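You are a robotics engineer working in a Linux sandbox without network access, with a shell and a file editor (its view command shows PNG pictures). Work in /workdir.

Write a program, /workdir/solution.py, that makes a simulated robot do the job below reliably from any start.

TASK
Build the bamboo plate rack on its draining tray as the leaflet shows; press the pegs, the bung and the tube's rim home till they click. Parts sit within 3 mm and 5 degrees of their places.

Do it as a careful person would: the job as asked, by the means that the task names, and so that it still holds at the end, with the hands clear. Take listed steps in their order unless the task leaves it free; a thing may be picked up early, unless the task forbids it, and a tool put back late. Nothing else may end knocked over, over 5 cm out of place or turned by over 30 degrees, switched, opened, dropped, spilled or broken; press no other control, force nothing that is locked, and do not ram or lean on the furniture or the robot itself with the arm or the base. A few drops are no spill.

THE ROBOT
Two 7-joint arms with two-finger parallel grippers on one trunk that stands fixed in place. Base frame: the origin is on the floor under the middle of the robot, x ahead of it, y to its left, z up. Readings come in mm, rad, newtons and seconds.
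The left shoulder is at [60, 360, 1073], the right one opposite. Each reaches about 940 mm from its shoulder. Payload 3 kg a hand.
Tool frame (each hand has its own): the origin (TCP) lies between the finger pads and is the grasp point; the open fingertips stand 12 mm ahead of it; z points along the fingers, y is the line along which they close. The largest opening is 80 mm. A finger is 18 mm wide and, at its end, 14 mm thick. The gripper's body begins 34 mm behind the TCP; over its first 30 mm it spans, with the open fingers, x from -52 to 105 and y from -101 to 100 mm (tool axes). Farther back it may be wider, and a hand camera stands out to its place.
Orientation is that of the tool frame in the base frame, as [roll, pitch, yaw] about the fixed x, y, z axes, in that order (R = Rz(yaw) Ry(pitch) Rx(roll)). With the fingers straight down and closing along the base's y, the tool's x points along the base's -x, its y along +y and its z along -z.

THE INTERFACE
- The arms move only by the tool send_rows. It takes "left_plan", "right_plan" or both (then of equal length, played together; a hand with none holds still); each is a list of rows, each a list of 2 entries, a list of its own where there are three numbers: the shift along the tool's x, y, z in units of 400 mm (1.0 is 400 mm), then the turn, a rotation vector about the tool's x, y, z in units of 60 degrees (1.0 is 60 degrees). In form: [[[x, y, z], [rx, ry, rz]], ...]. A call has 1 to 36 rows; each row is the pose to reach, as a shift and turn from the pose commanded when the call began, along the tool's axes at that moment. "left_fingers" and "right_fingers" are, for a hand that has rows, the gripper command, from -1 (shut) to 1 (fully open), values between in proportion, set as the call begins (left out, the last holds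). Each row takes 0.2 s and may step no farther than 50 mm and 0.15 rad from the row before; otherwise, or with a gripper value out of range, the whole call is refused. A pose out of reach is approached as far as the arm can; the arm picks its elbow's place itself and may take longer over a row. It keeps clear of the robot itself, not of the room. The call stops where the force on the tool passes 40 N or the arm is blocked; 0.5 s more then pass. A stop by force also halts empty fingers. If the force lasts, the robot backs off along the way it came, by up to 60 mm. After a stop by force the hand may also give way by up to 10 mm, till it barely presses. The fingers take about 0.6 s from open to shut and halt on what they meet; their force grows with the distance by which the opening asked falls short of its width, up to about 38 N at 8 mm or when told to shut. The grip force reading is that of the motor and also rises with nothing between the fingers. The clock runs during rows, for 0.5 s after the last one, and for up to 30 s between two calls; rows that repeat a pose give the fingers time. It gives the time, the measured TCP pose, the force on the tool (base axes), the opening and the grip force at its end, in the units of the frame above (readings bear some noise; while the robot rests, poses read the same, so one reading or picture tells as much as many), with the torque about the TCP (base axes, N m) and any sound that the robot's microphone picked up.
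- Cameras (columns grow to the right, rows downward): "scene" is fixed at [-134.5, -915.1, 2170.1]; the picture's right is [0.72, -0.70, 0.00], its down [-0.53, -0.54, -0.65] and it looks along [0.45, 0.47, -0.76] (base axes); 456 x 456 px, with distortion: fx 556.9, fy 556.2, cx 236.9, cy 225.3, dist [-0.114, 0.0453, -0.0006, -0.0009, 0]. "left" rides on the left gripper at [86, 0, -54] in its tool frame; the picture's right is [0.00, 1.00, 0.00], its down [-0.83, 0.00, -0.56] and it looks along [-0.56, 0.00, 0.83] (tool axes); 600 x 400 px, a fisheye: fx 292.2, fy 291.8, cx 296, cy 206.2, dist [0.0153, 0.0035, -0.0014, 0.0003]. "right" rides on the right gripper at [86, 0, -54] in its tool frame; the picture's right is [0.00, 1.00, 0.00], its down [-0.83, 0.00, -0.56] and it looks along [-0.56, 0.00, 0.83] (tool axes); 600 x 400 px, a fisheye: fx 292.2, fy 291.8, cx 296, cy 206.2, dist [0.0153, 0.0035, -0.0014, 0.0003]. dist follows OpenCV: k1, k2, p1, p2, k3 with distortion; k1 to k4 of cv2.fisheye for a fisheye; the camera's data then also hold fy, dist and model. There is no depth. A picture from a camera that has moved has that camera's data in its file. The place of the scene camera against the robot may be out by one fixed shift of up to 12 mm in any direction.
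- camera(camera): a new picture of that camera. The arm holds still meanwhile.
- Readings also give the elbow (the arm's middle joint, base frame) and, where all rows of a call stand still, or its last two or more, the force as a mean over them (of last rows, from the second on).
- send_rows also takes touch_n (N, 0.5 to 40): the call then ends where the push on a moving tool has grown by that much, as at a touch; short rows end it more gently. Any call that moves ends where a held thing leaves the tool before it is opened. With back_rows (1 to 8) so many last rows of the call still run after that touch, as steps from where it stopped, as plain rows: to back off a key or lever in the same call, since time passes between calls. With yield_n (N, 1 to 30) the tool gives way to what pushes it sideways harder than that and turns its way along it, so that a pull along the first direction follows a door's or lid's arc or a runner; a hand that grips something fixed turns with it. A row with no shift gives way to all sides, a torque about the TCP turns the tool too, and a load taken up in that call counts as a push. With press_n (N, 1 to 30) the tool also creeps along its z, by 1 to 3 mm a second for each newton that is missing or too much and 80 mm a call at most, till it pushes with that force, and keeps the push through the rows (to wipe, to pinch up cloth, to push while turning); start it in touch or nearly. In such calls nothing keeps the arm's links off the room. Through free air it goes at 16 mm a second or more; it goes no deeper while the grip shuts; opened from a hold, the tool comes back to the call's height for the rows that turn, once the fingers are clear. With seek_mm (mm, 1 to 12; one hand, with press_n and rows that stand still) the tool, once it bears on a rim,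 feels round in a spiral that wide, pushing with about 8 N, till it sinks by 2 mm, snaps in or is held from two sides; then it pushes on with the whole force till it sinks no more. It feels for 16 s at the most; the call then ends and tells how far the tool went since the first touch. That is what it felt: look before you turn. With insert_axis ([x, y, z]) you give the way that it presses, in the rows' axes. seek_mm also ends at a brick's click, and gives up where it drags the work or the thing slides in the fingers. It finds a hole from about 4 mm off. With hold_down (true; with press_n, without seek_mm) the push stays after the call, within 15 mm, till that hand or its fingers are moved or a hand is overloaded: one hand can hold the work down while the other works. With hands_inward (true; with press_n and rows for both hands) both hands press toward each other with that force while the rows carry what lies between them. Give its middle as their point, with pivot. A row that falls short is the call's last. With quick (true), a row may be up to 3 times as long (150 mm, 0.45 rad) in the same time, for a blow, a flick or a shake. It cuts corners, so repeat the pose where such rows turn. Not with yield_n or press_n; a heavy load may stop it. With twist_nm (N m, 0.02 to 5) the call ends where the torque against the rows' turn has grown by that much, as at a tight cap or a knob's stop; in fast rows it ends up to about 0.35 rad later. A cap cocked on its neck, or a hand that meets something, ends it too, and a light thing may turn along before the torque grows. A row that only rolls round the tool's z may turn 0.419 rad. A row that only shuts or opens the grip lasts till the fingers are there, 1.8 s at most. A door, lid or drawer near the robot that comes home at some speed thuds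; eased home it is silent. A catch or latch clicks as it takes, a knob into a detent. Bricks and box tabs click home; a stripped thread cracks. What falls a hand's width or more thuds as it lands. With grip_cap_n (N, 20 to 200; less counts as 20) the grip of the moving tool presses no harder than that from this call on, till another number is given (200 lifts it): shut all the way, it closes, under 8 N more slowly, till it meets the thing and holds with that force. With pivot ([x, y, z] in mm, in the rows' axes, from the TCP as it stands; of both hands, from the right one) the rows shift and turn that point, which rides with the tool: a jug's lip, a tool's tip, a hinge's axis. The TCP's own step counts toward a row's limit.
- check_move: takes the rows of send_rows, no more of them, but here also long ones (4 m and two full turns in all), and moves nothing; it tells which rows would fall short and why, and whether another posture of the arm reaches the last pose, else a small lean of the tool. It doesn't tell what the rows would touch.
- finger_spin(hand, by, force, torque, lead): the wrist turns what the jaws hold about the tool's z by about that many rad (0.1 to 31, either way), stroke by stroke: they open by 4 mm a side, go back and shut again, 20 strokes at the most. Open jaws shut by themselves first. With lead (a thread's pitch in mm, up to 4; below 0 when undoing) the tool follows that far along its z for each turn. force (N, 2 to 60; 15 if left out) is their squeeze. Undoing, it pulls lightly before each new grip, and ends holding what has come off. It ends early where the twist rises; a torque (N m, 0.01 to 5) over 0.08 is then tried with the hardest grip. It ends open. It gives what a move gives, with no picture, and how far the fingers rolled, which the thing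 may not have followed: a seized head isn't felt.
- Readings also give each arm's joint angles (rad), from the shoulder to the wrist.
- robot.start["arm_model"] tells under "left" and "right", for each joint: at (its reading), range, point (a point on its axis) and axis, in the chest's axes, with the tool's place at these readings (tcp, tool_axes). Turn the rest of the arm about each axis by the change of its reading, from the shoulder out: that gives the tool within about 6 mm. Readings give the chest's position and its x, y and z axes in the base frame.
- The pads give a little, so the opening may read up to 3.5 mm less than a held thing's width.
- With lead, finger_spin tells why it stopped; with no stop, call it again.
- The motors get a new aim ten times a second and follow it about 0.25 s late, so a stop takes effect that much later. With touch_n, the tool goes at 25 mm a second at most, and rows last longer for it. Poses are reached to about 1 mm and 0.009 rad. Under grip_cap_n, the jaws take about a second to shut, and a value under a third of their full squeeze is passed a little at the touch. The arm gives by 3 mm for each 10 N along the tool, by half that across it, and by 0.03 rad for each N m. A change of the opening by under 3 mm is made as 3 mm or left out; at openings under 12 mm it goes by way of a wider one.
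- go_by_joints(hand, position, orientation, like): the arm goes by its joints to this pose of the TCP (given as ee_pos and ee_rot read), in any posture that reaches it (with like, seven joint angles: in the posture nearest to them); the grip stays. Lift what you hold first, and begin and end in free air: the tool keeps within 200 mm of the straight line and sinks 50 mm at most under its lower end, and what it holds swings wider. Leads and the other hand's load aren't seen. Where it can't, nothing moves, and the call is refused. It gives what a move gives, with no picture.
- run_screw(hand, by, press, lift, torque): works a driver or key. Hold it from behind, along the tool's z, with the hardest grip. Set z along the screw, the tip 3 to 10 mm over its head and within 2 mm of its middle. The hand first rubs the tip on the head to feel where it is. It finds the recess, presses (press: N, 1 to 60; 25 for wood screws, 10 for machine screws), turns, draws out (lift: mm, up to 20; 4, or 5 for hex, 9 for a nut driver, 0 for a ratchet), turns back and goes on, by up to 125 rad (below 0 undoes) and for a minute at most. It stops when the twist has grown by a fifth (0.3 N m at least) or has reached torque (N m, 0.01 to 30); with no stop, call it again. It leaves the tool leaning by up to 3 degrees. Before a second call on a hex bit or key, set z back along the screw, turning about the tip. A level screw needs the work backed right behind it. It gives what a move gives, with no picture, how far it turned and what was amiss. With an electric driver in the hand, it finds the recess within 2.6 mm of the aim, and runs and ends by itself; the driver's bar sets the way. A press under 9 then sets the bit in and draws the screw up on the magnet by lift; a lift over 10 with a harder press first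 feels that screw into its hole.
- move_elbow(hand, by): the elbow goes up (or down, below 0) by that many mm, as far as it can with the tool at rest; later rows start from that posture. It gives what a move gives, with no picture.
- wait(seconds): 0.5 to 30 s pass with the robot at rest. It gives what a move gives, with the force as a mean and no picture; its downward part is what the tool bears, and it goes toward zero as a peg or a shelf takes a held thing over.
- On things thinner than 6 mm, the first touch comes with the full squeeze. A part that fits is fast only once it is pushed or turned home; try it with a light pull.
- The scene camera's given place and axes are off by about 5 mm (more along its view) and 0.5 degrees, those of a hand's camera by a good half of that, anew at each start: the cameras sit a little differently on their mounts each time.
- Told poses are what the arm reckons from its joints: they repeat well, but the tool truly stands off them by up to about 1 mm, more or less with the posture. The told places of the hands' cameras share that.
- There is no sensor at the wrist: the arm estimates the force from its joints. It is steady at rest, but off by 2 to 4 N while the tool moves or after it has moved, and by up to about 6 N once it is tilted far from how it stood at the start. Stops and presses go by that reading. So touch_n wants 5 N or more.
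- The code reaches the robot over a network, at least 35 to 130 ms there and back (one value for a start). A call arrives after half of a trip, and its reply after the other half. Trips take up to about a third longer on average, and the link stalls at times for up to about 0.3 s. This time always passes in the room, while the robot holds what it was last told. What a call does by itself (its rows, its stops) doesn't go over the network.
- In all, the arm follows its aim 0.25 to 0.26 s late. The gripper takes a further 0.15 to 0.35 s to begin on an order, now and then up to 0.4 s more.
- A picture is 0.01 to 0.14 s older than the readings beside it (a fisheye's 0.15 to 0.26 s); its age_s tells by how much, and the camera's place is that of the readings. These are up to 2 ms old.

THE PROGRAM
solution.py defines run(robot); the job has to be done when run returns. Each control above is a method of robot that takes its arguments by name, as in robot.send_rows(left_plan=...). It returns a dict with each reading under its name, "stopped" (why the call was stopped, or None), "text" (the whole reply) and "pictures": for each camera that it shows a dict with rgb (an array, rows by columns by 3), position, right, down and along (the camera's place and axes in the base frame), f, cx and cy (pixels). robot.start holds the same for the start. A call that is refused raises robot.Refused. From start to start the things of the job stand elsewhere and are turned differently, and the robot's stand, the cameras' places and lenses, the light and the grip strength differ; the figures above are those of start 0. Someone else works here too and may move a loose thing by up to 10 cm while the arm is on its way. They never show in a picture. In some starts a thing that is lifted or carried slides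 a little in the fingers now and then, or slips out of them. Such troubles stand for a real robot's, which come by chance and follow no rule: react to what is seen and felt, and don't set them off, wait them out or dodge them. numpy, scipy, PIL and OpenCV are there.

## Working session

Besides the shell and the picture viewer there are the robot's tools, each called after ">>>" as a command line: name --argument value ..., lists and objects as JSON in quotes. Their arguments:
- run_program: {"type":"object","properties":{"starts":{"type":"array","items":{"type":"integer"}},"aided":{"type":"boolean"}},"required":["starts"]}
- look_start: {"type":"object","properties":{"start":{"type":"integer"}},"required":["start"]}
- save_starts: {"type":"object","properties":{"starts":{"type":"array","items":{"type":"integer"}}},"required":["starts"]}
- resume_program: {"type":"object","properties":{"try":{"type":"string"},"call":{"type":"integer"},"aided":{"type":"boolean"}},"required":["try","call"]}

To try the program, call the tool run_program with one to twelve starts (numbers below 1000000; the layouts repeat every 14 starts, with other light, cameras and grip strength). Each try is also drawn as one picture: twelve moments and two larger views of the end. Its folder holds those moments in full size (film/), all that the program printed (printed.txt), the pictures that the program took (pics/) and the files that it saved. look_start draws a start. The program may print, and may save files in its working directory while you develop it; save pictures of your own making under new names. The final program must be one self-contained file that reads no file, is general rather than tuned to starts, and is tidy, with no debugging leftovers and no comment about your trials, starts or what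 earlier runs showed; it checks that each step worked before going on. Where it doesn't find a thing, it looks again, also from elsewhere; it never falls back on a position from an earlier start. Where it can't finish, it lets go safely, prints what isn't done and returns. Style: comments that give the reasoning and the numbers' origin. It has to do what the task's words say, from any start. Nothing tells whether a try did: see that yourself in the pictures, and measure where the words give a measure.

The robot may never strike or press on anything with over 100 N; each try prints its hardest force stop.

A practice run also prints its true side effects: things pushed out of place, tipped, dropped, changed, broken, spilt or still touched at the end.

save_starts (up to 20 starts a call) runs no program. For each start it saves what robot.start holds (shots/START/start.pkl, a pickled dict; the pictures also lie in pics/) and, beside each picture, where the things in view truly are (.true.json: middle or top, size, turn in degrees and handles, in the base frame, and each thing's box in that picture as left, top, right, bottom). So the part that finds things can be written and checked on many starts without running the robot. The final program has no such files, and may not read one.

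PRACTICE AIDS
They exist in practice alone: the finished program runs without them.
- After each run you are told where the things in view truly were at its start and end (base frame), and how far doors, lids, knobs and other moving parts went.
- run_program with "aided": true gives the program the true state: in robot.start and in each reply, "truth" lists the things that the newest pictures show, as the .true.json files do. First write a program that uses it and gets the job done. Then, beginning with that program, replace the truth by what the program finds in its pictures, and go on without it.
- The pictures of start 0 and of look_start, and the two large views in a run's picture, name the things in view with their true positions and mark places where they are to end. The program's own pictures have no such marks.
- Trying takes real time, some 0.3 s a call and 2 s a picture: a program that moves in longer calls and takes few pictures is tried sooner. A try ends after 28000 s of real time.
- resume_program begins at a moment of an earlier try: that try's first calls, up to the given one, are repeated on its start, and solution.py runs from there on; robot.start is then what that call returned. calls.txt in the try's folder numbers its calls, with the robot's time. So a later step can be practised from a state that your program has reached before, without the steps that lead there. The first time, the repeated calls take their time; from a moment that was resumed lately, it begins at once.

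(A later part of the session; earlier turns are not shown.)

>>> run_program --starts '[163,164,165,166,167,168,169,170,171,172,173,174]'

```text
start 163: the program ran to its end; ended at 971 s after 418 calls; force stops 0; side effects: none; picture: runs/062_start163/film.png
truly, at the start (base frame, mm): draining tray middle [744.0, -44.0, 751.0], turned 99.0 degrees; rack foot middle [699.0, 420.0, 752.0], turned 114.0 degrees; rack rail middle [678.0, 245.0, 751.0], turned 0.0 degrees; rack foot middle [829.0, 173.0, 752.0], turned 2.0 degrees; rack rail middle [762.0, 289.0, 751.0], turned 3.0 degrees; drain sieve middle [570.0, -227.0, 744.0], turned -149.0 degrees; chopstick tube middle [929.0, -390.0, 792.0], turned -138.0 degrees; rack peg middle [631.0, -323.0, 784.0], turned -97.0 degrees; rack peg middle [675.0, -328.0, 784.0], turned -97.0 degrees; rack peg middle [718.0, -334.0, 784.0], turned -97.0 degrees; rack peg middle [762.0, -340.0, 784.0], turned -97.0 degrees; rack peg middle [806.0, -345.0, 784.0], turned -97.0 degrees; rack peg middle [625.0, -366.0, 784.0], turned -97.0 degrees; rack peg middle [669.0, -372.0, 784.0], turned -97.0 degrees; rack peg middle [713.0, -378.0, 784.0], turned -97.0 degrees; rack peg middle [756.0, -383.0, 784.0], turned -97.0 degrees
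truly, at the end (base frame, mm): draining tray middle [746.0, -44.0, 751.0], turned 99.0 degrees; rack foot middle [737.0, 14.0, 756.0], turned -171.0 degrees; rack rail middle [714.0, -86.0, 765.0], turned -81.0 degrees; rack foot middle [766.0, -176.0, 756.0], turned 9.0 degrees; rack rail middle [788.0, -75.0, 765.0], turned -81.0 degrees; drain sieve middle [694.0, 72.0, 748.0], turned -155.0 degrees; chopstick tube middle [693.0, 72.0, 805.0], turned -145.0 degrees; rack peg middle [778.0, -4.0, 804.0], turned -97.0 degrees; rack peg middle [783.0, -39.0, 804.0], turned -97.0 degrees; rack peg middle [788.0, -75.0, 804.0], turned -97.0 degrees; rack peg middle [794.0, -111.0, 804.0], turned -96.0 degrees; rack peg middle [799.0, -146.0, 804.0], turned -96.0 degrees; rack peg middle [703.0, -15.0, 804.0], turned -96.0 degrees; rack peg middle [708.0, -51.0, 804.0], turned -97.0 degrees; rack peg middle [714.0, -86.0, 804.0], turned -97.0 degrees; rack peg middle [719.0, -122.0, 804.0], turned -96.0 degrees
The rack is built.

start 164: the program ran to its end; ended at 980 s after 445 calls; force stops 0; side effects: none; picture: runs/062_start164/film.png
truly, at the start (base frame, mm): draining tray middle [788.0, 2.0, 751.0], turned -78.0 degrees; rack foot middle [774.0, 240.0, 752.0], turned 3.0 degrees; rack rail middle [690.0, 491.0, 751.0], turned -17.0 degrees; rack foot middle [615.0, 227.0, 752.0], turned -80.0 degrees; rack rail middle [820.0, 343.0, 751.0], turned 170.0 degrees; drain sieve middle [603.0, -461.0, 744.0], turned 57.0 degrees; chopstick tube middle [844.0, -416.0, 792.0], turned -60.0 degrees; rack peg middle [636.0, -227.0, 784.0], turned -92.0 degrees; rack peg middle [680.0, -228.0, 784.0], turned -92.0 degrees; rack peg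 middle [724.0, -230.0, 784.0], turned -92.0 degrees; rack peg middle [768.0, -231.0, 784.0], turned -92.0 degrees; rack peg middle [812.0, -232.0, 784.0], turned -92.0 degrees; rack peg middle [635.0, -271.0, 784.0], turned -92.0 degrees; rack peg middle [679.0, -272.0, 784.0], turned -92.0 degrees; rack peg middle [723.0, -274.0, 784.0], turned -92.0 degrees; rack peg middle [767.0, -275.0, 784.0], turned -92.0 degrees
truly, at the end (base frame, mm): draining tray middle [755.0, 2.0, 751.0], turned -77.0 degrees; rack foot middle [725.0, 132.0, 756.0], turned 13.0 degrees; rack rail middle [783.0, 46.0, 765.0], turned -77.0 degrees; rack foot middle [767.0, -56.0, 756.0], turned -167.0 degrees; rack rail middle [709.0, 29.0, 765.0], turned 103.0 degrees; chopstick tube middle [815.0, -109.0, 805.0], turned -62.0 degrees; rack peg middle [767.0, 117.0, 804.0], turned -62.0 degrees; rack peg middle [775.0, 82.0, 804.0], turned 13.0 degrees; rack peg middle [783.0, 46.0, 804.0], turned -2.0 degrees; rack peg middle [791.0, 11.0, 804.0], turned -24.0 degrees; rack peg middle [799.0, -24.0, 804.0], turned -77.0 degrees; rack peg middle [725.0, -41.0, 804.0], turned -92.0 degrees; rack peg middle [717.0, -6.0, 804.0], turned -93.0 degrees; rack peg middle [709.0, 29.0, 804.0], turned -92.0 degrees; rack peg middle [701.0, 65.0, 804.0], turned -92.0 degrees; rack peg middle [693.0, 99.0, 804.0], turned -93.0 degrees
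The rack is built.

start 165: the program ran to its end; ended at 942 s after 428 calls; force stops 0; side effects: none; picture: runs/062_start165/film.png
truly, at the start (base frame, mm): draining tray middle [766.0, -76.0, 751.0], turned 174.0 degrees; rack foot middle [650.0, 157.0, 752.0], turned 53.0 degrees; rack rail middle [841.0, 336.0, 751.0], turned -177.0 degrees; rack foot middle [809.0, 220.0, 752.0], turned -33.0 degrees; rack rail middle [674.0, 420.0, 751.0], turned 15.0 degrees; drain sieve middle [684.0, -437.0, 744.0], turned 36.0 degrees; chopstick tube middle [771.0, -439.0, 792.0], turned -71.0 degrees; rack peg middle [610.0, -285.0, 784.0], turned -74.0 degrees; rack peg middle [652.0, -273.0, 784.0], turned -74.0 degrees; rack peg middle [694.0, -261.0, 784.0], turned -74.0 degrees; rack peg middle [737.0, -249.0, 784.0], turned -74.0 degrees; rack peg middle [779.0, -237.0, 784.0], turned -74.0 degrees; rack peg middle [622.0, -328.0, 784.0], turned -74.0 degrees; rack peg middle [664.0, -316.0, 784.0], turned -74.0 degrees; rack peg middle [706.0, -303.0, 784.0], turned -74.0 degrees; rack peg middle [749.0, -291.0, 784.0], turned -74.0 degrees
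truly, at the end (base frame, mm): draining tray middle [727.0, -98.0, 751.0], turned 175.0 degrees; rack foot middle [860.0, -111.0, 756.0], turned 84.0 degrees; rack rail middle [769.0, -64.0, 765.0], turned 175.0 degrees; rack foot middle [669.0, -92.0, 756.0], turned -96.0 degrees; rack rail middle [761.0, -139.0, 765.0], turned 174.0 degrees; drain sieve middle [603.0, -120.0, 748.0], turned 45.0 degrees; chopstick tube middle [603.0, -121.0, 805.0], turned -75.0 degrees; rack peg middle [832.0, -147.0, 804.0], turned -56.0 degrees; rack peg middle [805.0, -67.0, 804.0], turned -81.0 degrees; rack peg middle [769.0, -64.0, 804.0], turned -80.0 degrees; rack peg middle [733.0, -60.0, 804.0], turned -81.0 degrees; rack peg middle [697.0, -57.0, 804.0], turned -51.0 degrees; rack peg middle [840.0, -71.0, 804.0], turned -36.0 degrees; rack peg middle [797.0, -143.0, 804.0], turned -81.0 degrees; rack peg middle [761.0, -139.0, 804.0], turned -81.0 degrees; rack peg middle [725.0, -136.0, 804.0], turned -81.0 degrees
The rack is built.

start 166: the program ran to its end; ended at 1226 s after 526 calls; force stops 0; side effects: none; picture: runs/062_start166/film.png
truly, at the start (base frame, mm): draining tray middle [764.0, 93.0, 751.0], turned -8.0 degrees; rack foot middle [636.0, 330.0, 752.0], turned -16.0 degrees; rack rail middle [816.0, 408.0, 751.0], turned -177.0 degrees; rack foot middle [876.0, 313.0, 752.0], turned 165.0 degrees; rack rail middle [797.0, 484.0, 751.0], turned 15.0 degrees; drain sieve middle [921.0, -418.0, 744.0], turned -144.0 degrees; chopstick tube middle [957.0, -329.0, 792.0], turned 111.0 degrees; rack peg middle [670.0, -199.0, 784.0], turned -92.0 degrees; rack peg middle [714.0, -201.0, 784.0], turned -92.0 degrees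; rack peg middle [758.0, -203.0, 784.0], turned -92.0 degrees; rack peg middle [802.0, -204.0, 784.0], turned -92.0 degrees; rack peg middle [845.0, -206.0, 784.0], turned -92.0 degrees; rack peg middle [668.0, -243.0, 784.0], turned -92.0 degrees; rack peg middle [712.0, -245.0, 784.0], turned -92.0 degrees; rack peg middle [756.0, -247.0, 784.0], turned -92.0 degrees; rack peg middle [800.0, -248.0, 784.0], turned -92.0 degrees
truly, at the end (base frame, mm): draining tray middle [738.0, 126.0, 751.0], turned -9.0 degrees; rack foot middle [605.0, 148.0, 756.0], turned -99.0 degrees; rack rail middle [706.0, 170.0, 765.0], turned 171.0 degrees; rack foot middle [795.0, 118.0, 756.0], turned 81.0 degrees; rack rail middle [694.0, 96.0, 765.0], turned -9.0 degrees; chopstick tube middle [864.0, 140.0, 805.0], turned 116.0 degrees; rack peg middle [777.0, 159.0, 804.0], turned -69.0 degrees; rack peg middle [742.0, 164.0, 804.0], turned -24.0 degrees; rack peg middle [706.0, 170.0, 804.0], turned -39.0 degrees; rack peg middle [623.0, 107.0, 804.0], turned -83.0 degrees; rack peg middle [658.0, 102.0, 804.0], turned -99.0 degrees; rack peg middle [694.0, 96.0, 804.0], turned -99.0 degrees; rack peg middle [729.0, 90.0, 804.0], turned -69.0 degrees; rack peg middle [765.0, 84.0, 804.0], turned -69.0 degrees; tube rim middle [864.0, 140.0, 856.0], turned -9.0 degrees; drain bung middle [850.0, 56.0, 755.0], turned 156.0 degrees
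The rack is built.

start 167: the program ran to its end; ended at 1097 s after 495 calls; force stops 0; side effects: none; picture: runs/062_start167/film.png
truly, at the start (base frame, mm): draining tray middle [747.0, -4.0, 751.0], turned -88.0 degrees; rack foot middle [750.0, 208.0, 752.0], turned 10.0 degrees; rack rail middle [821.0, 347.0, 751.0], turned -5.0 degrees; rack foot middle [875.0, 280.0, 752.0], turned 7.0 degrees; rack rail middle [674.0, 502.0, 751.0], turned 146.0 degrees; drain sieve middle [586.0, -444.0, 744.0], turned -50.0 degrees; chopstick tube middle [769.0, -429.0, 792.0], turned -165.0 degrees; rack peg middle [685.0, -287.0, 784.0], turned -76.0 degrees; rack peg middle [728.0, -276.0, 784.0], turned -76.0 degrees; rack peg middle [771.0, -266.0, 784.0], turned -76.0 degrees; rack peg middle [813.0, -255.0, 784.0], turned -76.0 degrees; rack peg middle [856.0, -245.0, 784.0], turned -76.0 degrees; rack peg middle [696.0, -330.0, 784.0], turned -76.0 degrees; rack peg middle [738.0, -319.0, 784.0], turned -76.0 degrees; rack peg middle [781.0, -309.0, 784.0], turned -76.0 degrees; rack peg middle [824.0, -298.0, 784.0], turned -76.0 degrees
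truly, at the end (base frame, mm): draining tray middle [749.0, -5.0, 751.0], turned -88.0 degrees; rack foot middle [744.0, 129.0, 756.0], turned 2.0 degrees; rack rail middle [709.0, 31.0, 765.0], turned -88.0 degrees; rack foot middle [751.0, -63.0, 756.0], turned 2.0 degrees; rack rail middle [785.0, 35.0, 765.0], turned 92.0 degrees; chopstick tube middle [786.0, -126.0, 805.0], turned -158.0 degrees; rack peg middle [787.0, -37.0, 804.0], turned 2.0 degrees; rack peg middle [786.0, -1.0, 804.0], turned -118.0 degrees; rack peg middle [785.0, 35.0, 804.0], turned -44.0 degrees; rack peg middle [784.0, 71.0, 804.0], turned -43.0 degrees; rack peg middle [783.0, 107.0, 804.0], turned -43.0 degrees; rack peg middle [706.0, 103.0, 804.0], turned -74.0 degrees; rack peg middle [708.0, 67.0, 804.0], turned -73.0 degrees; rack peg middle [709.0, 32.0, 804.0], turned -73.0 degrees; rack peg middle [710.0, -5.0, 804.0], turned -73.0 degrees; rack peg middle [711.0, -41.0, 804.0], turned 63.0 degrees
The rack is built.

start 168: the program ran to its end; ended at 968 s after 422 calls; force stops 0; side effects: none; picture: runs/062_start168/film.png
truly, at the start (base frame, mm): draining tray middle [781.0, -101.0, 751.0], turned -109.0 degrees; rack foot middle [652.0, 159.0, 752.0], turned -179.0 degrees; rack rail middle [743.0, 415.0, 751.0], turned 12.0 degrees; rack foot middle [771.0, 211.0, 752.0], turned 169.0 degrees; rack rail middle [684.0, 320.0, 751.0], turned -165.0 degrees; drain sieve middle [923.0, -425.0, 744.0], turned 175.0 degrees; chopstick tube middle [851.0, -526.0, 792.0], turned 49.0 degrees; rack peg middle [651.0, -349.0, 784.0], turned -82.0 degrees; rack peg middle [694.0, -343.0, 784.0], turned -82.0 degrees; rack peg middle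 [738.0, -336.0, 784.0], turned -82.0 degrees; rack peg middle [781.0, -330.0, 784.0], turned -82.0 degrees; rack peg middle [825.0, -323.0, 784.0], turned -82.0 degrees; rack peg middle [657.0, -393.0, 784.0], turned -82.0 degrees; rack peg middle [701.0, -386.0, 784.0], turned -82.0 degrees; rack peg middle [744.0, -380.0, 784.0], turned -82.0 degrees; rack peg middle [788.0, -373.0, 784.0], turned -82.0 degrees
truly, at the end (base frame, mm): draining tray middle [784.0, -100.0, 751.0], turned -109.0 degrees; rack foot middle [826.0, 27.0, 756.0], turned 161.0 degrees; rack rail middle [759.0, -53.0, 765.0], turned -109.0 degrees; rack foot middle [765.0, -155.0, 756.0], turned 161.0 degrees; rack rail middle [831.0, -76.0, 765.0], turned -109.0 degrees; drain sieve middle [778.0, -226.0, 748.0], turned -38.0 degrees; chopstick tube middle [778.0, -226.0, 805.0], turned 47.0 degrees; rack peg middle [854.0, -8.0, 804.0], turned -4.0 degrees; rack peg middle [843.0, -42.0, 804.0], turned -49.0 degrees; rack peg middle [831.0, -76.0, 804.0], turned -63.0 degrees; rack peg middle [820.0, -111.0, 804.0], turned -64.0 degrees; rack peg middle [736.0, -121.0, 804.0], turned -78.0 degrees; rack peg middle [782.0, 16.0, 804.0], turned -79.0 degrees; rack peg middle [770.0, -18.0, 804.0], turned -78.0 degrees; rack peg middle [759.0, -52.0, 804.0], turned -79.0 degrees; rack peg middle [748.0, -87.0, 804.0], turned -79.0 degrees
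The rack is built.

start 169: the program ran to its end; ended at 1631 s after 718 calls; force stops 0; side effects: none; picture: runs/062_start169/film.png
truly, at the start (base frame, mm): draining tray middle [749.0, -100.0, 751.0], turned -88.0 degrees; rack foot middle [597.0, 28.0, 752.0], turned -105.0 degrees; rack rail middle [793.0, 184.0, 751.0], turned -8.0 degrees; rack foot middle [735.0, 126.0, 752.0], turned 2.0 degrees; rack rail middle [888.0, 377.0, 751.0], turned -147.0 degrees; drain sieve middle [562.0, -290.0, 744.0], turned -8.0 degrees; chopstick tube middle [705.0, -525.0, 792.0], turned -17.0 degrees; rack peg middle [684.0, -311.0, 784.0], turned -95.0 degrees; rack peg middle [728.0, -315.0, 784.0], turned -95.0 degrees; rack peg middle [772.0, -318.0, 784.0], turned -95.0 degrees; rack peg middle [816.0, -322.0, 784.0], turned -95.0 degrees; rack peg middle [860.0, -326.0, 784.0], turned -95.0 degrees; rack peg middle [681.0, -355.0, 784.0], turned -95.0 degrees; rack peg middle [725.0, -359.0, 784.0], turned -95.0 degrees; rack peg middle [769.0, -362.0, 784.0], turned -95.0 degrees; rack peg middle [812.0, -366.0, 784.0], turned -95.0 degrees
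truly, at the end (base frame, mm): draining tray middle [751.0, -100.0, 751.0], turned -88.0 degrees; rack foot middle [752.0, -158.0, 756.0], turned -178.0 degrees; rack rail middle [787.0, -61.0, 765.0], turned -88.0 degrees; rack foot middle [746.0, 34.0, 756.0], turned 2.0 degrees; rack rail middle [711.0, -64.0, 765.0], turned 92.0 degrees; drain sieve middle [562.0, -290.0, 744.0], turned -8.0 degrees; chopstick tube middle [705.0, -525.0, 792.0], turned -17.0 degrees; rack peg middle [784.0, 11.0, 804.0], turned -59.0 degrees; rack peg middle [785.0, -25.0, 804.0], turned -103.0 degrees; rack peg middle [711.0, -64.0, 804.0], turned 26.0 degrees; rack peg middle [710.0, -27.0, 804.0], turned -88.0 degrees; rack peg middle [914.0, -187.0, 746.0], turned 44.0 degrees; rack peg middle [714.0, -136.0, 804.0], turned -88.0 degrees; rack peg middle [713.0, -99.0, 804.0], turned -87.0 degrees; rack peg middle [787.0, -61.0, 804.0], turned -103.0 degrees; rack peg middle [788.0, -97.0, 804.0], turned -103.0 degrees
Not finished: no hand can get at the peg.
Still to be fitted: 1 x tube, 1 x rim, 1 x sieve, 1 x peg

start 170: the program ran to its end; ended at 1000 s after 436 calls; force stops 0; side effects: none; picture: runs/062_start170/film.png
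truly, at the start (base frame, mm): draining tray middle [762.0, -68.0, 751.0], turned -91.0 degrees; rack foot middle [601.0, 42.0, 752.0], turned -105.0 degrees; rack rail middle [754.0, 314.0, 751.0], turned 0.0 degrees; rack foot middle [833.0, 207.0, 752.0], turned 55.0 degrees; rack rail middle [731.0, 464.0, 751.0], turned -19.0 degrees; drain sieve middle [580.0, -150.0, 744.0], turned 30.0 degrees; chopstick tube middle [629.0, -369.0, 792.0], turned -37.0 degrees; rack peg middle [740.0, -285.0, 784.0], turned -91.0 degrees; rack peg middle [784.0, -285.0, 784.0], turned -91.0 degrees; rack peg middle [828.0, -286.0, 784.0], turned -91.0 degrees; rack peg middle [872.0, -287.0, 784.0], turned -91.0 degrees; rack peg middle [916.0, -287.0, 784.0], turned -91.0 degrees; rack peg middle [739.0, -328.0, 784.0], turned -91.0 degrees; rack peg middle [783.0, -329.0, 784.0], turned -91.0 degrees; rack peg middle [827.0, -330.0, 784.0], turned -91.0 degrees; rack peg middle [871.0, -331.0, 784.0], turned -91.0 degrees
truly, at the end (base frame, mm): draining tray middle [766.0, -69.0, 751.0], turned -91.0 degrees; rack foot middle [769.0, 65.0, 756.0], turned 179.0 degrees; rack rail middle [805.0, -32.0, 765.0], turned -91.0 degrees; rack foot middle [765.0, -127.0, 756.0], turned -1.0 degrees; rack rail middle [729.0, -30.0, 765.0], turned -91.0 degrees; drain sieve middle [798.0, -192.0, 748.0], turned 28.0 degrees; chopstick tube middle [797.0, -192.0, 805.0], turned -42.0 degrees; rack peg middle [806.0, 40.0, 804.0], turned -1.0 degrees; rack peg middle [805.0, 4.0, 804.0], turned -31.0 degrees; rack peg middle [805.0, -32.0, 804.0], turned -46.0 degrees; rack peg middle [804.0, -68.0, 804.0], turned -122.0 degrees; rack peg middle [803.0, -104.0, 804.0], turned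 44.0 degrees; rack peg middle [730.0, 42.0, 804.0], turned -91.0 degrees; rack peg middle [730.0, 6.0, 804.0], turned -76.0 degrees; rack peg middle [729.0, -30.0, 804.0], turned -76.0 degrees; rack peg middle [729.0, -66.0, 804.0], turned 43.0 degrees
The rack is built.

start 171: the program ran to its end; ended at 1011 s after 446 calls; force stops 0; side effects: none; picture: runs/062_start171/film.png
truly, at the start (base frame, mm): draining tray middle [761.0, -61.0, 751.0], turned -87.0 degrees; rack foot middle [853.0, 146.0, 752.0], turned -173.0 degrees; rack rail middle [821.0, 428.0, 751.0], turned 162.0 degrees; rack foot middle [707.0, 293.0, 752.0], turned 1.0 degrees; rack rail middle [921.0, 244.0, 751.0], turned 11.0 degrees; drain sieve middle [638.0, -488.0, 744.0], turned 161.0 degrees; chopstick tube middle [882.0, -451.0, 792.0], turned -58.0 degrees; rack peg middle [649.0, -273.0, 784.0], turned -106.0 degrees; rack peg middle [691.0, -286.0, 784.0], turned -106.0 degrees; rack peg middle [734.0, -298.0, 784.0], turned -106.0 degrees; rack peg middle [776.0, -311.0, 784.0], turned -106.0 degrees; rack peg middle [818.0, -323.0, 784.0], turned -106.0 degrees; rack peg middle [637.0, -316.0, 784.0], turned -106.0 degrees; rack peg middle [679.0, -328.0, 784.0], turned -106.0 degrees; rack peg middle [721.0, -341.0, 784.0], turned -106.0 degrees; rack peg middle [763.0, -353.0, 784.0], turned -106.0 degrees
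truly, at the end (base frame, mm): draining tray middle [762.0, -59.0, 751.0], turned -87.0 degrees; rack foot middle [764.0, -117.0, 756.0], turned -177.0 degrees; rack rail middle [798.0, -18.0, 765.0], turned 92.0 degrees; rack foot middle [756.0, 75.0, 756.0], turned 3.0 degrees; rack rail middle [722.0, -23.0, 765.0], turned -88.0 degrees; drain sieve middle [802.0, -179.0, 748.0], turned 160.0 degrees; chopstick tube middle [801.0, -179.0, 805.0], turned -55.0 degrees; rack peg middle [801.0, -90.0, 804.0], turned -57.0 degrees; rack peg middle [799.0, -54.0, 804.0], turned -103.0 degrees; rack peg middle [722.0, -22.0, 804.0], turned -102.0 degrees; rack peg middle [723.0, -59.0, 804.0], turned -103.0 degrees; rack peg middle [725.0, -94.0, 804.0], turned -102.0 degrees; rack peg middle [719.0, 49.0, 804.0], turned -101.0 degrees; rack peg middle [720.0, 14.0, 804.0], turned -103.0 degrees; rack peg middle [798.0, -18.0, 804.0], turned 166.0 degrees; rack peg middle [796.0, 18.0, 804.0], turned 152.0 degrees
The rack is built.

start 172: the program ran to its end; ended at 1130 s after 487 calls; force stops 0; side effects: none; picture: runs/062_start172/film.png
truly, at the start (base frame, mm): draining tray middle [763.0, -51.0, 751.0], turned -179.0 degrees; rack foot middle [832.0, 93.0, 752.0], turned -3.0 degrees; rack rail middle [760.0, 245.0, 751.0], turned 0.0 degrees; rack foot middle [609.0, 151.0, 752.0], turned 151.0 degrees; rack rail middle [711.0, 373.0, 751.0], turned 135.0 degrees; drain sieve middle [583.0, -537.0, 744.0], turned -25.0 degrees; chopstick tube middle [892.0, -231.0, 792.0], turned -20.0 degrees; rack peg middle [717.0, -385.0, 784.0], turned -68.0 degrees; rack peg middle [758.0, -368.0, 784.0], turned -68.0 degrees;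 rack peg middle [799.0, -352.0, 784.0], turned -68.0 degrees; rack peg middle [839.0, -335.0, 784.0], turned -68.0 degrees; rack peg middle [880.0, -318.0, 784.0], turned -68.0 degrees; rack peg middle [734.0, -426.0, 784.0], turned -68.0 degrees; rack peg middle [775.0, -409.0, 784.0], turned -68.0 degrees; rack peg middle [816.0, -392.0, 784.0], turned -68.0 degrees; rack peg middle [856.0, -376.0, 784.0], turned -68.0 degrees
truly, at the end (base frame, mm): draining tray middle [723.0, -61.0, 751.0], turned -179.0 degrees; rack foot middle [665.0, -62.0, 756.0], turned 91.0 degrees; rack rail middle [761.0, -98.0, 765.0], turned 1.0 degrees; rack foot middle [856.0, -59.0, 756.0], turned -89.0 degrees; rack rail middle [759.0, -23.0, 765.0], turned 1.0 degrees; chopstick tube middle [602.0, -98.0, 805.0], turned -23.0 degrees; rack peg middle [689.0, -99.0, 804.0], turned -74.0 degrees; rack peg middle [724.0, -23.0, 804.0], turned -74.0 degrees; rack peg middle [760.0, -23.0, 804.0], turned -74.0 degrees; rack peg middle [797.0, -97.0, 804.0], turned -104.0 degrees; rack peg middle [831.0, -21.0, 804.0], turned -104.0 degrees; rack peg middle [687.0, -24.0, 804.0], turned -59.0 degrees; rack peg middle [725.0, -98.0, 804.0], turned -74.0 degrees; rack peg middle [761.0, -98.0, 804.0], turned -74.0 degrees; rack peg middle [795.0, -22.0, 804.0], turned -29.0 degrees; rack peg middle [833.0, -97.0, 804.0], turned -60.0 degrees
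The rack is built.

start 173: the program ran to its end; ended at 948 s after 433 calls; force stops 0; side effects: none; picture: runs/062_start173/film.png
truly, at the start (base frame, mm): draining tray middle [701.0, 44.0, 751.0], turned -97.0 degrees; rack foot middle [713.0, 278.0, 752.0], turned 1.0 degrees; rack rail middle [898.0, 141.0, 751.0], turned 104.0 degrees; rack foot middle [829.0, 367.0, 752.0], turned 19.0 degrees; rack rail middle [671.0, 472.0, 751.0], turned 68.0 degrees; drain sieve middle [564.0, -224.0, 744.0], turned 99.0 degrees; chopstick tube middle [744.0, -371.0, 792.0], turned 99.0 degrees; rack peg middle [664.0, -192.0, 784.0], turned -96.0 degrees; rack peg middle [707.0, -196.0, 784.0], turned -96.0 degrees; rack peg middle [751.0, -201.0, 784.0], turned -96.0 degrees; rack peg middle [795.0, -205.0, 784.0], turned -96.0 degrees; rack peg middle [839.0, -210.0, 784.0], turned -96.0 degrees; rack peg middle [659.0, -236.0, 784.0], turned -96.0 degrees; rack peg middle [703.0, -240.0, 784.0], turned -96.0 degrees; rack peg middle [747.0, -245.0, 784.0], turned -96.0 degrees; rack peg middle [791.0, -249.0, 784.0], turned -96.0 degrees
truly, at the end (base frame, mm): draining tray middle [705.0, 42.0, 751.0], turned -97.0 degrees; rack foot middle [721.0, 174.0, 756.0], turned -7.0 degrees; rack rail middle [672.0, 84.0, 765.0], turned -97.0 degrees; rack foot middle [697.0, -16.0, 756.0], turned 173.0 degrees; rack rail middle [747.0, 74.0, 765.0], turned 83.0 degrees; chopstick tube middle [724.0, -83.0, 805.0], turned 106.0 degrees; rack peg middle [738.0, 3.0, 804.0], turned -67.0 degrees; rack peg middle [742.0, 39.0, 804.0], turned -97.0 degrees; rack peg middle [747.0, 74.0, 804.0], turned 53.0 degrees; rack peg middle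 [751.0, 110.0, 804.0], turned -53.0 degrees; rack peg middle [663.0, 12.0, 804.0], turned -112.0 degrees; rack peg middle [681.0, 155.0, 804.0], turned -97.0 degrees; rack peg middle [676.0, 119.0, 804.0], turned -112.0 degrees; rack peg middle [672.0, 84.0, 804.0], turned -82.0 degrees; rack peg middle [667.0, 48.0, 804.0], turned -97.0 degrees; rack peg middle [756.0, 146.0, 804.0], turned -68.0 degrees
The rack is built.

start 174: the program ran to its end; ended at 1284 s after 563 calls; force stops 0; side effects: none; picture: runs/062_start174/film.png
truly, at the start (base frame, mm): draining tray middle [717.0, 95.0, 751.0], turned 15.0 degrees; rack foot middle [692.0, 317.0, 752.0], turned -13.0 degrees; rack rail middle [704.0, 440.0, 751.0], turned -4.0 degrees; rack foot middle [891.0, 282.0, 752.0], turned 21.0 degrees; rack rail middle [790.0, 563.0, 751.0], turned 30.0 degrees; drain sieve middle [742.0, -355.0, 744.0], turned 59.0 degrees; chopstick tube middle [579.0, -156.0, 792.0], turned 121.0 degrees; rack peg middle [681.0, -88.0, 784.0], turned -92.0 degrees; rack peg middle [725.0, -89.0, 784.0], turned -92.0 degrees; rack peg middle [769.0, -90.0, 784.0], turned -92.0 degrees; rack peg middle [813.0, -92.0, 784.0], turned -92.0 degrees; rack peg middle [857.0, -93.0, 784.0], turned -92.0 degrees; rack peg middle [680.0, -132.0, 784.0], turned -92.0 degrees; rack peg middle [724.0, -133.0, 784.0], turned -92.0 degrees; rack peg middle [768.0, -134.0, 784.0], turned -92.0 degrees; rack peg middle [812.0, -136.0, 784.0], turned -92.0 degrees
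truly, at the end (base frame, mm): draining tray middle [713.0, 93.0, 751.0], turned 15.0 degrees; rack foot middle [583.0, 59.0, 756.0], turned -75.0 degrees; rack rail middle [685.0, 46.0, 765.0], turned -165.0 degrees; rack foot middle [768.0, 107.0, 756.0], turned -76.0 degrees; rack rail middle [666.0, 120.0, 765.0], turned 15.0 degrees; chopstick tube middle [822.0, 157.0, 805.0], turned 118.0 degrees; rack peg middle [597.0, 102.0, 804.0], turned -91.0 degrees; rack peg middle [720.0, 55.0, 804.0], turned -91.0 degrees; rack peg middle [685.0, 46.0, 804.0], turned -91.0 degrees; rack peg middle [701.0, 129.0, 804.0], turned -75.0 degrees; rack peg middle [615.0, 28.0, 804.0], turned -76.0 degrees; rack peg middle [754.0, 64.0, 804.0], turned -45.0 degrees; rack peg middle [631.0, 111.0, 804.0], turned -90.0 degrees; rack peg middle [667.0, 120.0, 804.0], turned -91.0 degrees; rack peg middle [650.0, 37.0, 804.0], turned -91.0 degrees; rack peg middle [736.0, 138.0, 804.0], turned -75.0 degrees
The rack is built.
```

```bash
cd /workdir; ./st 062 | sed -E 's/ poke-?[01]\.[0-9]+//g; s/ \([0-9. ]+\)//g; s/\| pe[LR]( [0-9.~!-]+)+ //g; s/\| pe\*[0-9]+ //g' | cut -c1-620; grep -nE "SLIPPED|TROUBLE|drag|ROOM|^plan peg|^PEG|found|locat" runs/062_start169/log.txt | cut -c1-200
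```

```text
062_start163 buR 2.5 !24 | foL 0.6 | foL 5.0 4.7 4.7 1.2 | raL <rail slip> {[677.49 243.66 751.01] [ 0. -0. 1.] pic124} | raR -0.3 | raL -0.1 | siR -1.4 | tuR 0.8 | riR 1.6 !24
062_start164 pull left [-32.   0.   0.] [-90.  -93.5  17. ] | buR 7.6 7.3 2.4 !24 | foL 0.3 | foL 0.6 | raL 2.4 | raL 0.7 | peR <peg slip> {[ 770.55 -182.87 779.25] [-0. 0. 1.] pic232} | siR 0.5 | tuR 0.2 | riR 7.1 2.1 !24
062_start165 pull left [-40.7 -23.5   0. ] [-40.   -93.5   19.98] | buR 7.9 2.6 !24 | foR 5.0 1.4 poke6.81 ~0.61 | foL 0.5 | raL 0.5 | raL 0.3 | peR <peg slip> {[ 620.81 -236.96 779.25] [-0. -0. 1.] pic182} | siR 0.5 | tuR 0.8 | riR 1.4 !24
062_start166 pull left [-33.23  33.23   0.  ] [-90.  -93.5  17. ] | buL 3.5 !24 | foL <foot is not where it was> {[704.34 313.01 752. ] [ 0. -0. 1.] pic71} | foL 4.3 3.8 3.7 4.4 5.4 6.5 5.2 3.3 3.2 4.2 3.5 7.5 3.0 4.2 5.9 5.8 0.2 | foL 1.8 poke6.29 ~0.39 | raL 0.5 | raL 0.6 | siR>rest down-0.36 | siL 0.1 | tuR>rest down-0.27 | tuL 0.3 | riR>rest down0.06 | riL 6.8 1.8 !24
062_start167 buR 7.8 2.4 !24 | foL 0.4 | foL 3.7 3.3 0.4 | raL 0.1 | raL 0.5 | peR <peg slip> {[ 772.87 -138.14 763.67] [ 0.91 0. -0.41] pic266} | peR>rest down-0.61 {[622.03 241.94 746.42] [ 1. 0. -0.] pic290} | peL>rest down0.41 {[662.49 282.25 779.25] [-0. -0. 1.] pic315} | siR -0.6 | tuR 0.6 | riR 1.8 !24
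062_start168 buR 9.3 8.3 8.8 9.1 7.7 10.0 8.6 3.3 !24 | foL 0.3 | foL 0.8 | raL>rest down-0.49 | raR 0.5 | raL 0.2 | siR -0.6 | tuR 0.8 | riR 1.7 !24
062_start169 buR 7.2 2.3 !24 | foL 0.7 | foR <foot is not where it was> {[605.82 -28.85 752. ] [-0. -0. 1.] pic89} | foR 3.7 0.5 | raL 0.7 | raL -0.3 | peR <peg slip> {[ 913.92 -182.87 746.42] [ 1. -0. 0.] pic254} DRAGpeg None <no hand can get at peg> {[ 914.36 -183.33 746.42] [ 1. -0. 0.] pic263} DRAGpeg (right [158.54 20. 0. ] [ 864.2 -163.62 763.27] [17.68 -6.95 -0. ] False) {[ 916.13 -187.11 746.42] [-1. -0. 0.] pic276} DRAGpeg None <no hand can get at peg> {[ 916.23 -187.39 746.42] [-1. -0. 0.] pic285} DRAGpeg None <no hand can get at peg> {[ 916.2 -187.4 746.42] [-1. -0. 0.] pic294} DRAGpeg None <no hand ca
062_start170 buR 2.4 !24 | foL 2.6 3.6 2.4 4.5 3.1 0.4 | foL 4.0 4.2 0.6 | raL <rail is not where it was> {[828.03 312.38 751.01] [-0. -0. 1.] pic125} | raL 0.6 | raL -0.1 | siR 0.0 | tuR 0.6 | riR 1.7 !24
062_start171 buR 7.2 2.5 !24 | foL SLID-5.03 2.4 3.0 6.3 5.5 3.0 6.7 SLID-4.55 2.4 | foL 0.3 | raL 0.8 | raL 0.8 | siR <sieve is not where it was> {[ 639.38 -550.28 744.5 ] [0. 0. 1.] pic388} | siR -0.6 | tuR 0.6 | riR 1.9 !24
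062_start172 pull left [-45.4  -12.16   0.  ] [-40.   -93.5   19.35] | buR 2.7 !24 | foR 0.3 | foL <foot slip> {[736.13 -15.69 759.49] [0.05 0.08 1. ] pic109} | foR -1.0 | raL 0.8 | raL <rail slip> {[717.99 295.04 751.01] [0. 0. 1.] pic182} | raL 0.5 | siR 0.5 | tuR 0.3 | riR 2.1 !24
062_start173 buL 7.7 2.4 !24 | foL 0.8 | foL <foot slip> {[780.91 225.35 752. ] [-0. 0. 1.] pic86} | foL <foot is not where it was> {[780.65 225.35 752. ] [-0. -0. 1.] pic97} | foL 1.3 poke6.64 ~0.94 | raL 0.8 | raL -0.1 | siR 0.4 | tuR 0.4 | riR 1.8 !24
062_start174 buR>rest <bung is not where it was> {[ 812.68 -374.16 750.49] [ 1. -0. 0.] pic41} | buR>rest down-1.35 {[ 620.42 -439.83 750. ] [-0. 0. 1.] pic63} | buR>rest down-0.92 | buL 3.0 !24 | foL <foot slip> {[618.52 73.35 755.5 ] [-0. -0. 1.] pic113} | foR 0.5 | foL 0.5 | raL 0.5 | raL <rail slip> {[701.48 371.42 751. ] [ 0. -1. -0.] pic204} | raL>rest down-0.23 {[660.8 361.06 853. ] [-1. -0. 0.] pic226} | raL>rest down0.25 {[700.3 399.3 751.01] [-0. -0. 1.] pic248} | raL 0.3 | siR>rest down0.65 | siL 0.2 | tuL 0.8 | riR>rest down0.16 | riL 1.5 !24
114:TROUBLE the foot is not where it was
131:found foot ((foot True)) [605.82 -28.85 752.  ] [-0. -0.  1.] pic89
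248:plan peg right 0.07 [130.45  20.     0.  ] [166.77  20.     0.01] [ 0.    0.   64.35] [783.25  12.58 803.24] [-0. -0.  1.] True
289:PEG 0 0 True
290:plan peg right 0.83 [130.52  20.     0.  ] [122.04  20.     0.01] [ 0.    0.   64.35] [787.72 -24.65 803.24] [-0. -0.  1.] True
326:PEG 1 1 True
327:plan peg right 0.20 [130.38   0.     0.  ] [121.9    0.     0.01] [ 0.  0. 62.] [789.19 -61.49 803.24] [-0. -0.  1.] True
363:PEG 2 2 True
364:plan peg right 0.00 [130.07  -0.     0.  ] [122.03   0.     0.01] [ 0.  0. 62.] [789.65 -96.97 803.25] [-0. -0.  1.] True
400:PEG 3 3 True
401:plan peg right 0.31 [145.07  20.     0.  ] [-58.02  20.    -0.01] [ 0.    0.   64.35] [ 791.03 -132.93  803.25] [0. 0. 1.] True
418:SLIPPED peg [ 801.   -246.74  779.26]
419:TROUBLE the peg slipped out of the fingers
438:found peg ((peg True)) [ 913.92 -182.87  746.42] [ 1. -0.  0.] pic254
439:ROOM peg () ()
440:drag peg None
441:TROUBLE no hand can get at the peg
457:found peg ((peg True)) [ 914.36 -183.33  746.42] [ 1. -0.  0.] pic263
458:ROOM peg () ()
459:drag peg (right [158.54  20.     0.  ] [ 864.2  -163.62  763.27] [17.68 -6.95 -0.  ] False)
477:found peg ((peg True)) [ 916.13 -187.11  746.42] [-1. -0.  0.] pic276
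478:ROOM peg () ()
479:drag peg None
480:TROUBLE no hand can get at the peg
496:found peg ((peg True)) [ 916.23 -187.39  746.42] [-1. -0.  0.] pic285
497:ROOM peg () ()
498:drag peg None
499:TROUBLE no hand can get at the peg
515:found peg ((peg True)) [ 916.2  -187.4   746.42] [-1. -0.  0.] pic294
516:ROOM peg () ()
517:drag peg None
518:TROUBLE no hand can get at the peg
534:found peg ((peg True)) [ 916.18 -187.42  746.42] [-1. -0.  0.] pic303
535:ROOM peg () ()
536:drag peg None
537:TROUBLE no hand can get at the peg
553:found peg ((peg True)) [ 916.15 -187.16  746.42] [-1. -0.  0.] pic312
554:ROOM peg () ()
555:drag peg None
556:TROUBLE no hand can get at the peg
558:plan peg right 0.23 [160.17  20.     0.  ] [-58.03  20.    -0.01] [ 0.    0.   64.35] [ 790.13 -132.7   803.25] [-0.  0.  1.] True
595:PEG 4 4 True
596:plan peg right 0.00 [-4.88  0.   -0.  ] [ 1.82  0.01 -0.01] [ 0.  0. 62.] [710.6    8.31 803.24] [-0. -0.  1.] True
632:PEG 0 0 False
633:plan peg right 0.00 [ 1.97  0.01 -0.01] [ 1.97  0.01 -0.01] [ 0.  0. 62.] [ 715.18 -135.55  803.26] [-0. -0.  1.] True
668:PEG 0 4 True
669:plan peg right 0.00 [-5.01  0.   -0.  ] [ 2.05  0.01 -0.01] [ 0.  0. 62.] [711.36 -27.72 803.25] [-0. -0.  1.] True
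705:PEG 3 1 True
706:plan peg right 0.00 [55.08  0.    0.  ] [62.    0.01 -0.  ] [ 0.  0. 62.] [712.62 -63.58 803.25] [-0. -0.  1.] True
723:SLIPPED peg [ 762.12 -244.79  779.26]
724:TROUBLE the peg slipped out of the fingers
743:found peg ((peg True)) [ 763.77 -250.69  756.45] [ 0.98  0.   -0.19] pic401
744:plan peg right 10.80 [116.56  11.11  -0.  ] [90. -0.  0.] [ 9.    0.04 13.08] [620.   200.   746.42] [1. 0. 0.] False
778:found peg ((peg True)) [618.35 199.46 746.42] [ 1.  0. -0.] pic426
779:plan peg left 5.30 [90.05 45.   -0.  ] [-150.  -45.   -0.] [ 9.    0.04 52.33] [620.   200.   779.25] [-0. -0.  1.] False
812:found peg ((peg True)) [619.22 198.84 779.25] [ 0. -0.  1.] pic450
813:plan peg left 0.00 [-120.26    0.      0.  ] [-117.85   -0.01    0.  ] [ 0.  0. 62.] [711.23 -63.55 803.25] [-0. -0.  1.] True
831:SLIPPED peg [602.73 158.79 779.26]
832:TROUBLE the peg slipped out of the fingers
847:found peg ((peg True)) [620.68 155.11 746.49] [ 0.99 -0.1   0.  ] pic467
848:plan peg left 5.05 [-86.85  40.     0.  ] [-90. -50.   0.] [ 8.95 -0.92 58.88] [660.   200.   779.25] [-0.  0.  1.] False
881:found peg ((peg True)) [659.44 227.34 746.44] [ 1.   -0.02 -0.  ] pic491
882:plan peg left 5.23 [90.3 45.   0. ] [-90. -45.   0.] [ 9.   -0.19 52.33] [660.   240.   779.25] [-0.  0.  1.] False
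916:found peg ((peg True)) [659.5  239.02 779.25] [ 0. -0.  1.] pic516
917:plan peg left 0.25 [46.22 -0.   -0.  ] [47.15  0.01 -0.  ] [ 0.  0. 62.] [711.23 -63.55 803.25] [-0.  0.  1.] True
936:SLIPPED peg [604.41  68.93 779.27]
937:TROUBLE the peg slipped out of the fingers
955:found peg ((peg True)) [556.52  44.29 746.48] [ 1.   -0.07 -0.  ] pic535
956:plan peg left 5.89 [-65.71  40.     0.  ] [-120.  -50.    0.] [ 8.97 -0.67 58.88] [660.   200.   779.25] [-0.  0.  1.] False
989:found peg ((peg True)) [660.45 199.72 779.25] [ 0. -0.  1.] pic559
990:plan peg right 0.18 [199.28  20.     0.  ] [-57.86  19.99  -0.01] [ 0.    0.   64.35] [709.4  -64.14 803.25] [0. 0. 1.] True
1010:SLIPPED peg [643.58 156.24 779.28]
1011:TROUBLE the peg slipped out of the fingers
1028:found peg ((peg True)) [641.2  127.29 746.5 ] [ 0.99  0.12 -0.  ] pic580
1029:plan peg left 8.10 [-95.65  45.     0.  ] [-150.  -45.    0.] [ 8.93  1.1  52.33] [660.   200.   779.25] [-0. -0.  1.] False
1039:SLIPPED peg [641.2  135.23 750.83]
1040:TROUBLE the peg slipped out of the fingers
1057:found peg ((peg True)) [629.04 136.56 746.5 ] [-0.99 -0.13  0.  ] pic597
1058:plan peg left 6.55 [-100.6   45.    -0. ] [-60. -45.   0.] [-8.92 -1.2  45.79] [860.   320.   779.25] [0. 0. 1.] False
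1089:found peg ((peg True)) [860.55 317.4  779.25] [-0.  0.  1.] pic619
1090:plan peg left 0.94 [-127.67   20.     -0.  ] [-117.85   19.99    0.  ] [ 0.    0.   64.35] [709.79 -64.37 803.25] [ 0. -0.  1.] True
1128:PEG 2 2 True
1129:plan peg right 0.00 [55.08  0.    0.  ] [62.08  0.01 -0.  ] [ 0.  0. 62.] [710.78 -99.25 803.26] [-0. -0.  1.] True
1169:PEG 1 3 True
1170:ROOM peg () ()
1171:drag peg None
1172:TROUBLE no hand can get at the peg
1189:found peg ((peg True)) [ 916.29 -187.36  746.42] [-1. -0.  0.] pic670
1190:ROOM peg () ()
1191:drag peg None
1192:TROUBLE no hand can get at the peg
1208:found peg ((peg True)) [ 916.11 -187.03  746.42] [1. 0. 0.] pic679
1209:ROOM peg () ()
1210:drag peg None
1211:TROUBLE no hand can get at the peg
1227:found peg ((peg True)) [ 916.24 -187.48  746.42] [1. 0. 0.] pic688
1228:ROOM peg () ()
1229:drag peg None
1230:TROUBLE no hand can get at the peg
1246:found peg ((peg True)) [ 916.09 -187.09  746.42] [1. 0. 0.] pic697
1247:ROOM peg () ()
1248:drag peg None
1249:TROUBLE no hand can get at the peg
1265:found peg ((peg True)) [ 916.49 -188.03  746.42] [1. 0. 0.] pic706
1266:ROOM peg () ()
1267:drag peg None
1268:TROUBLE no hand can get at the peg
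1284:found peg ((peg True)) [ 916.24 -187.35  746.42] [1. 0. 0.] pic715
1285:ROOM peg () ()
1286:drag peg None
1287:TROUBLE no hand can get at the peg
```

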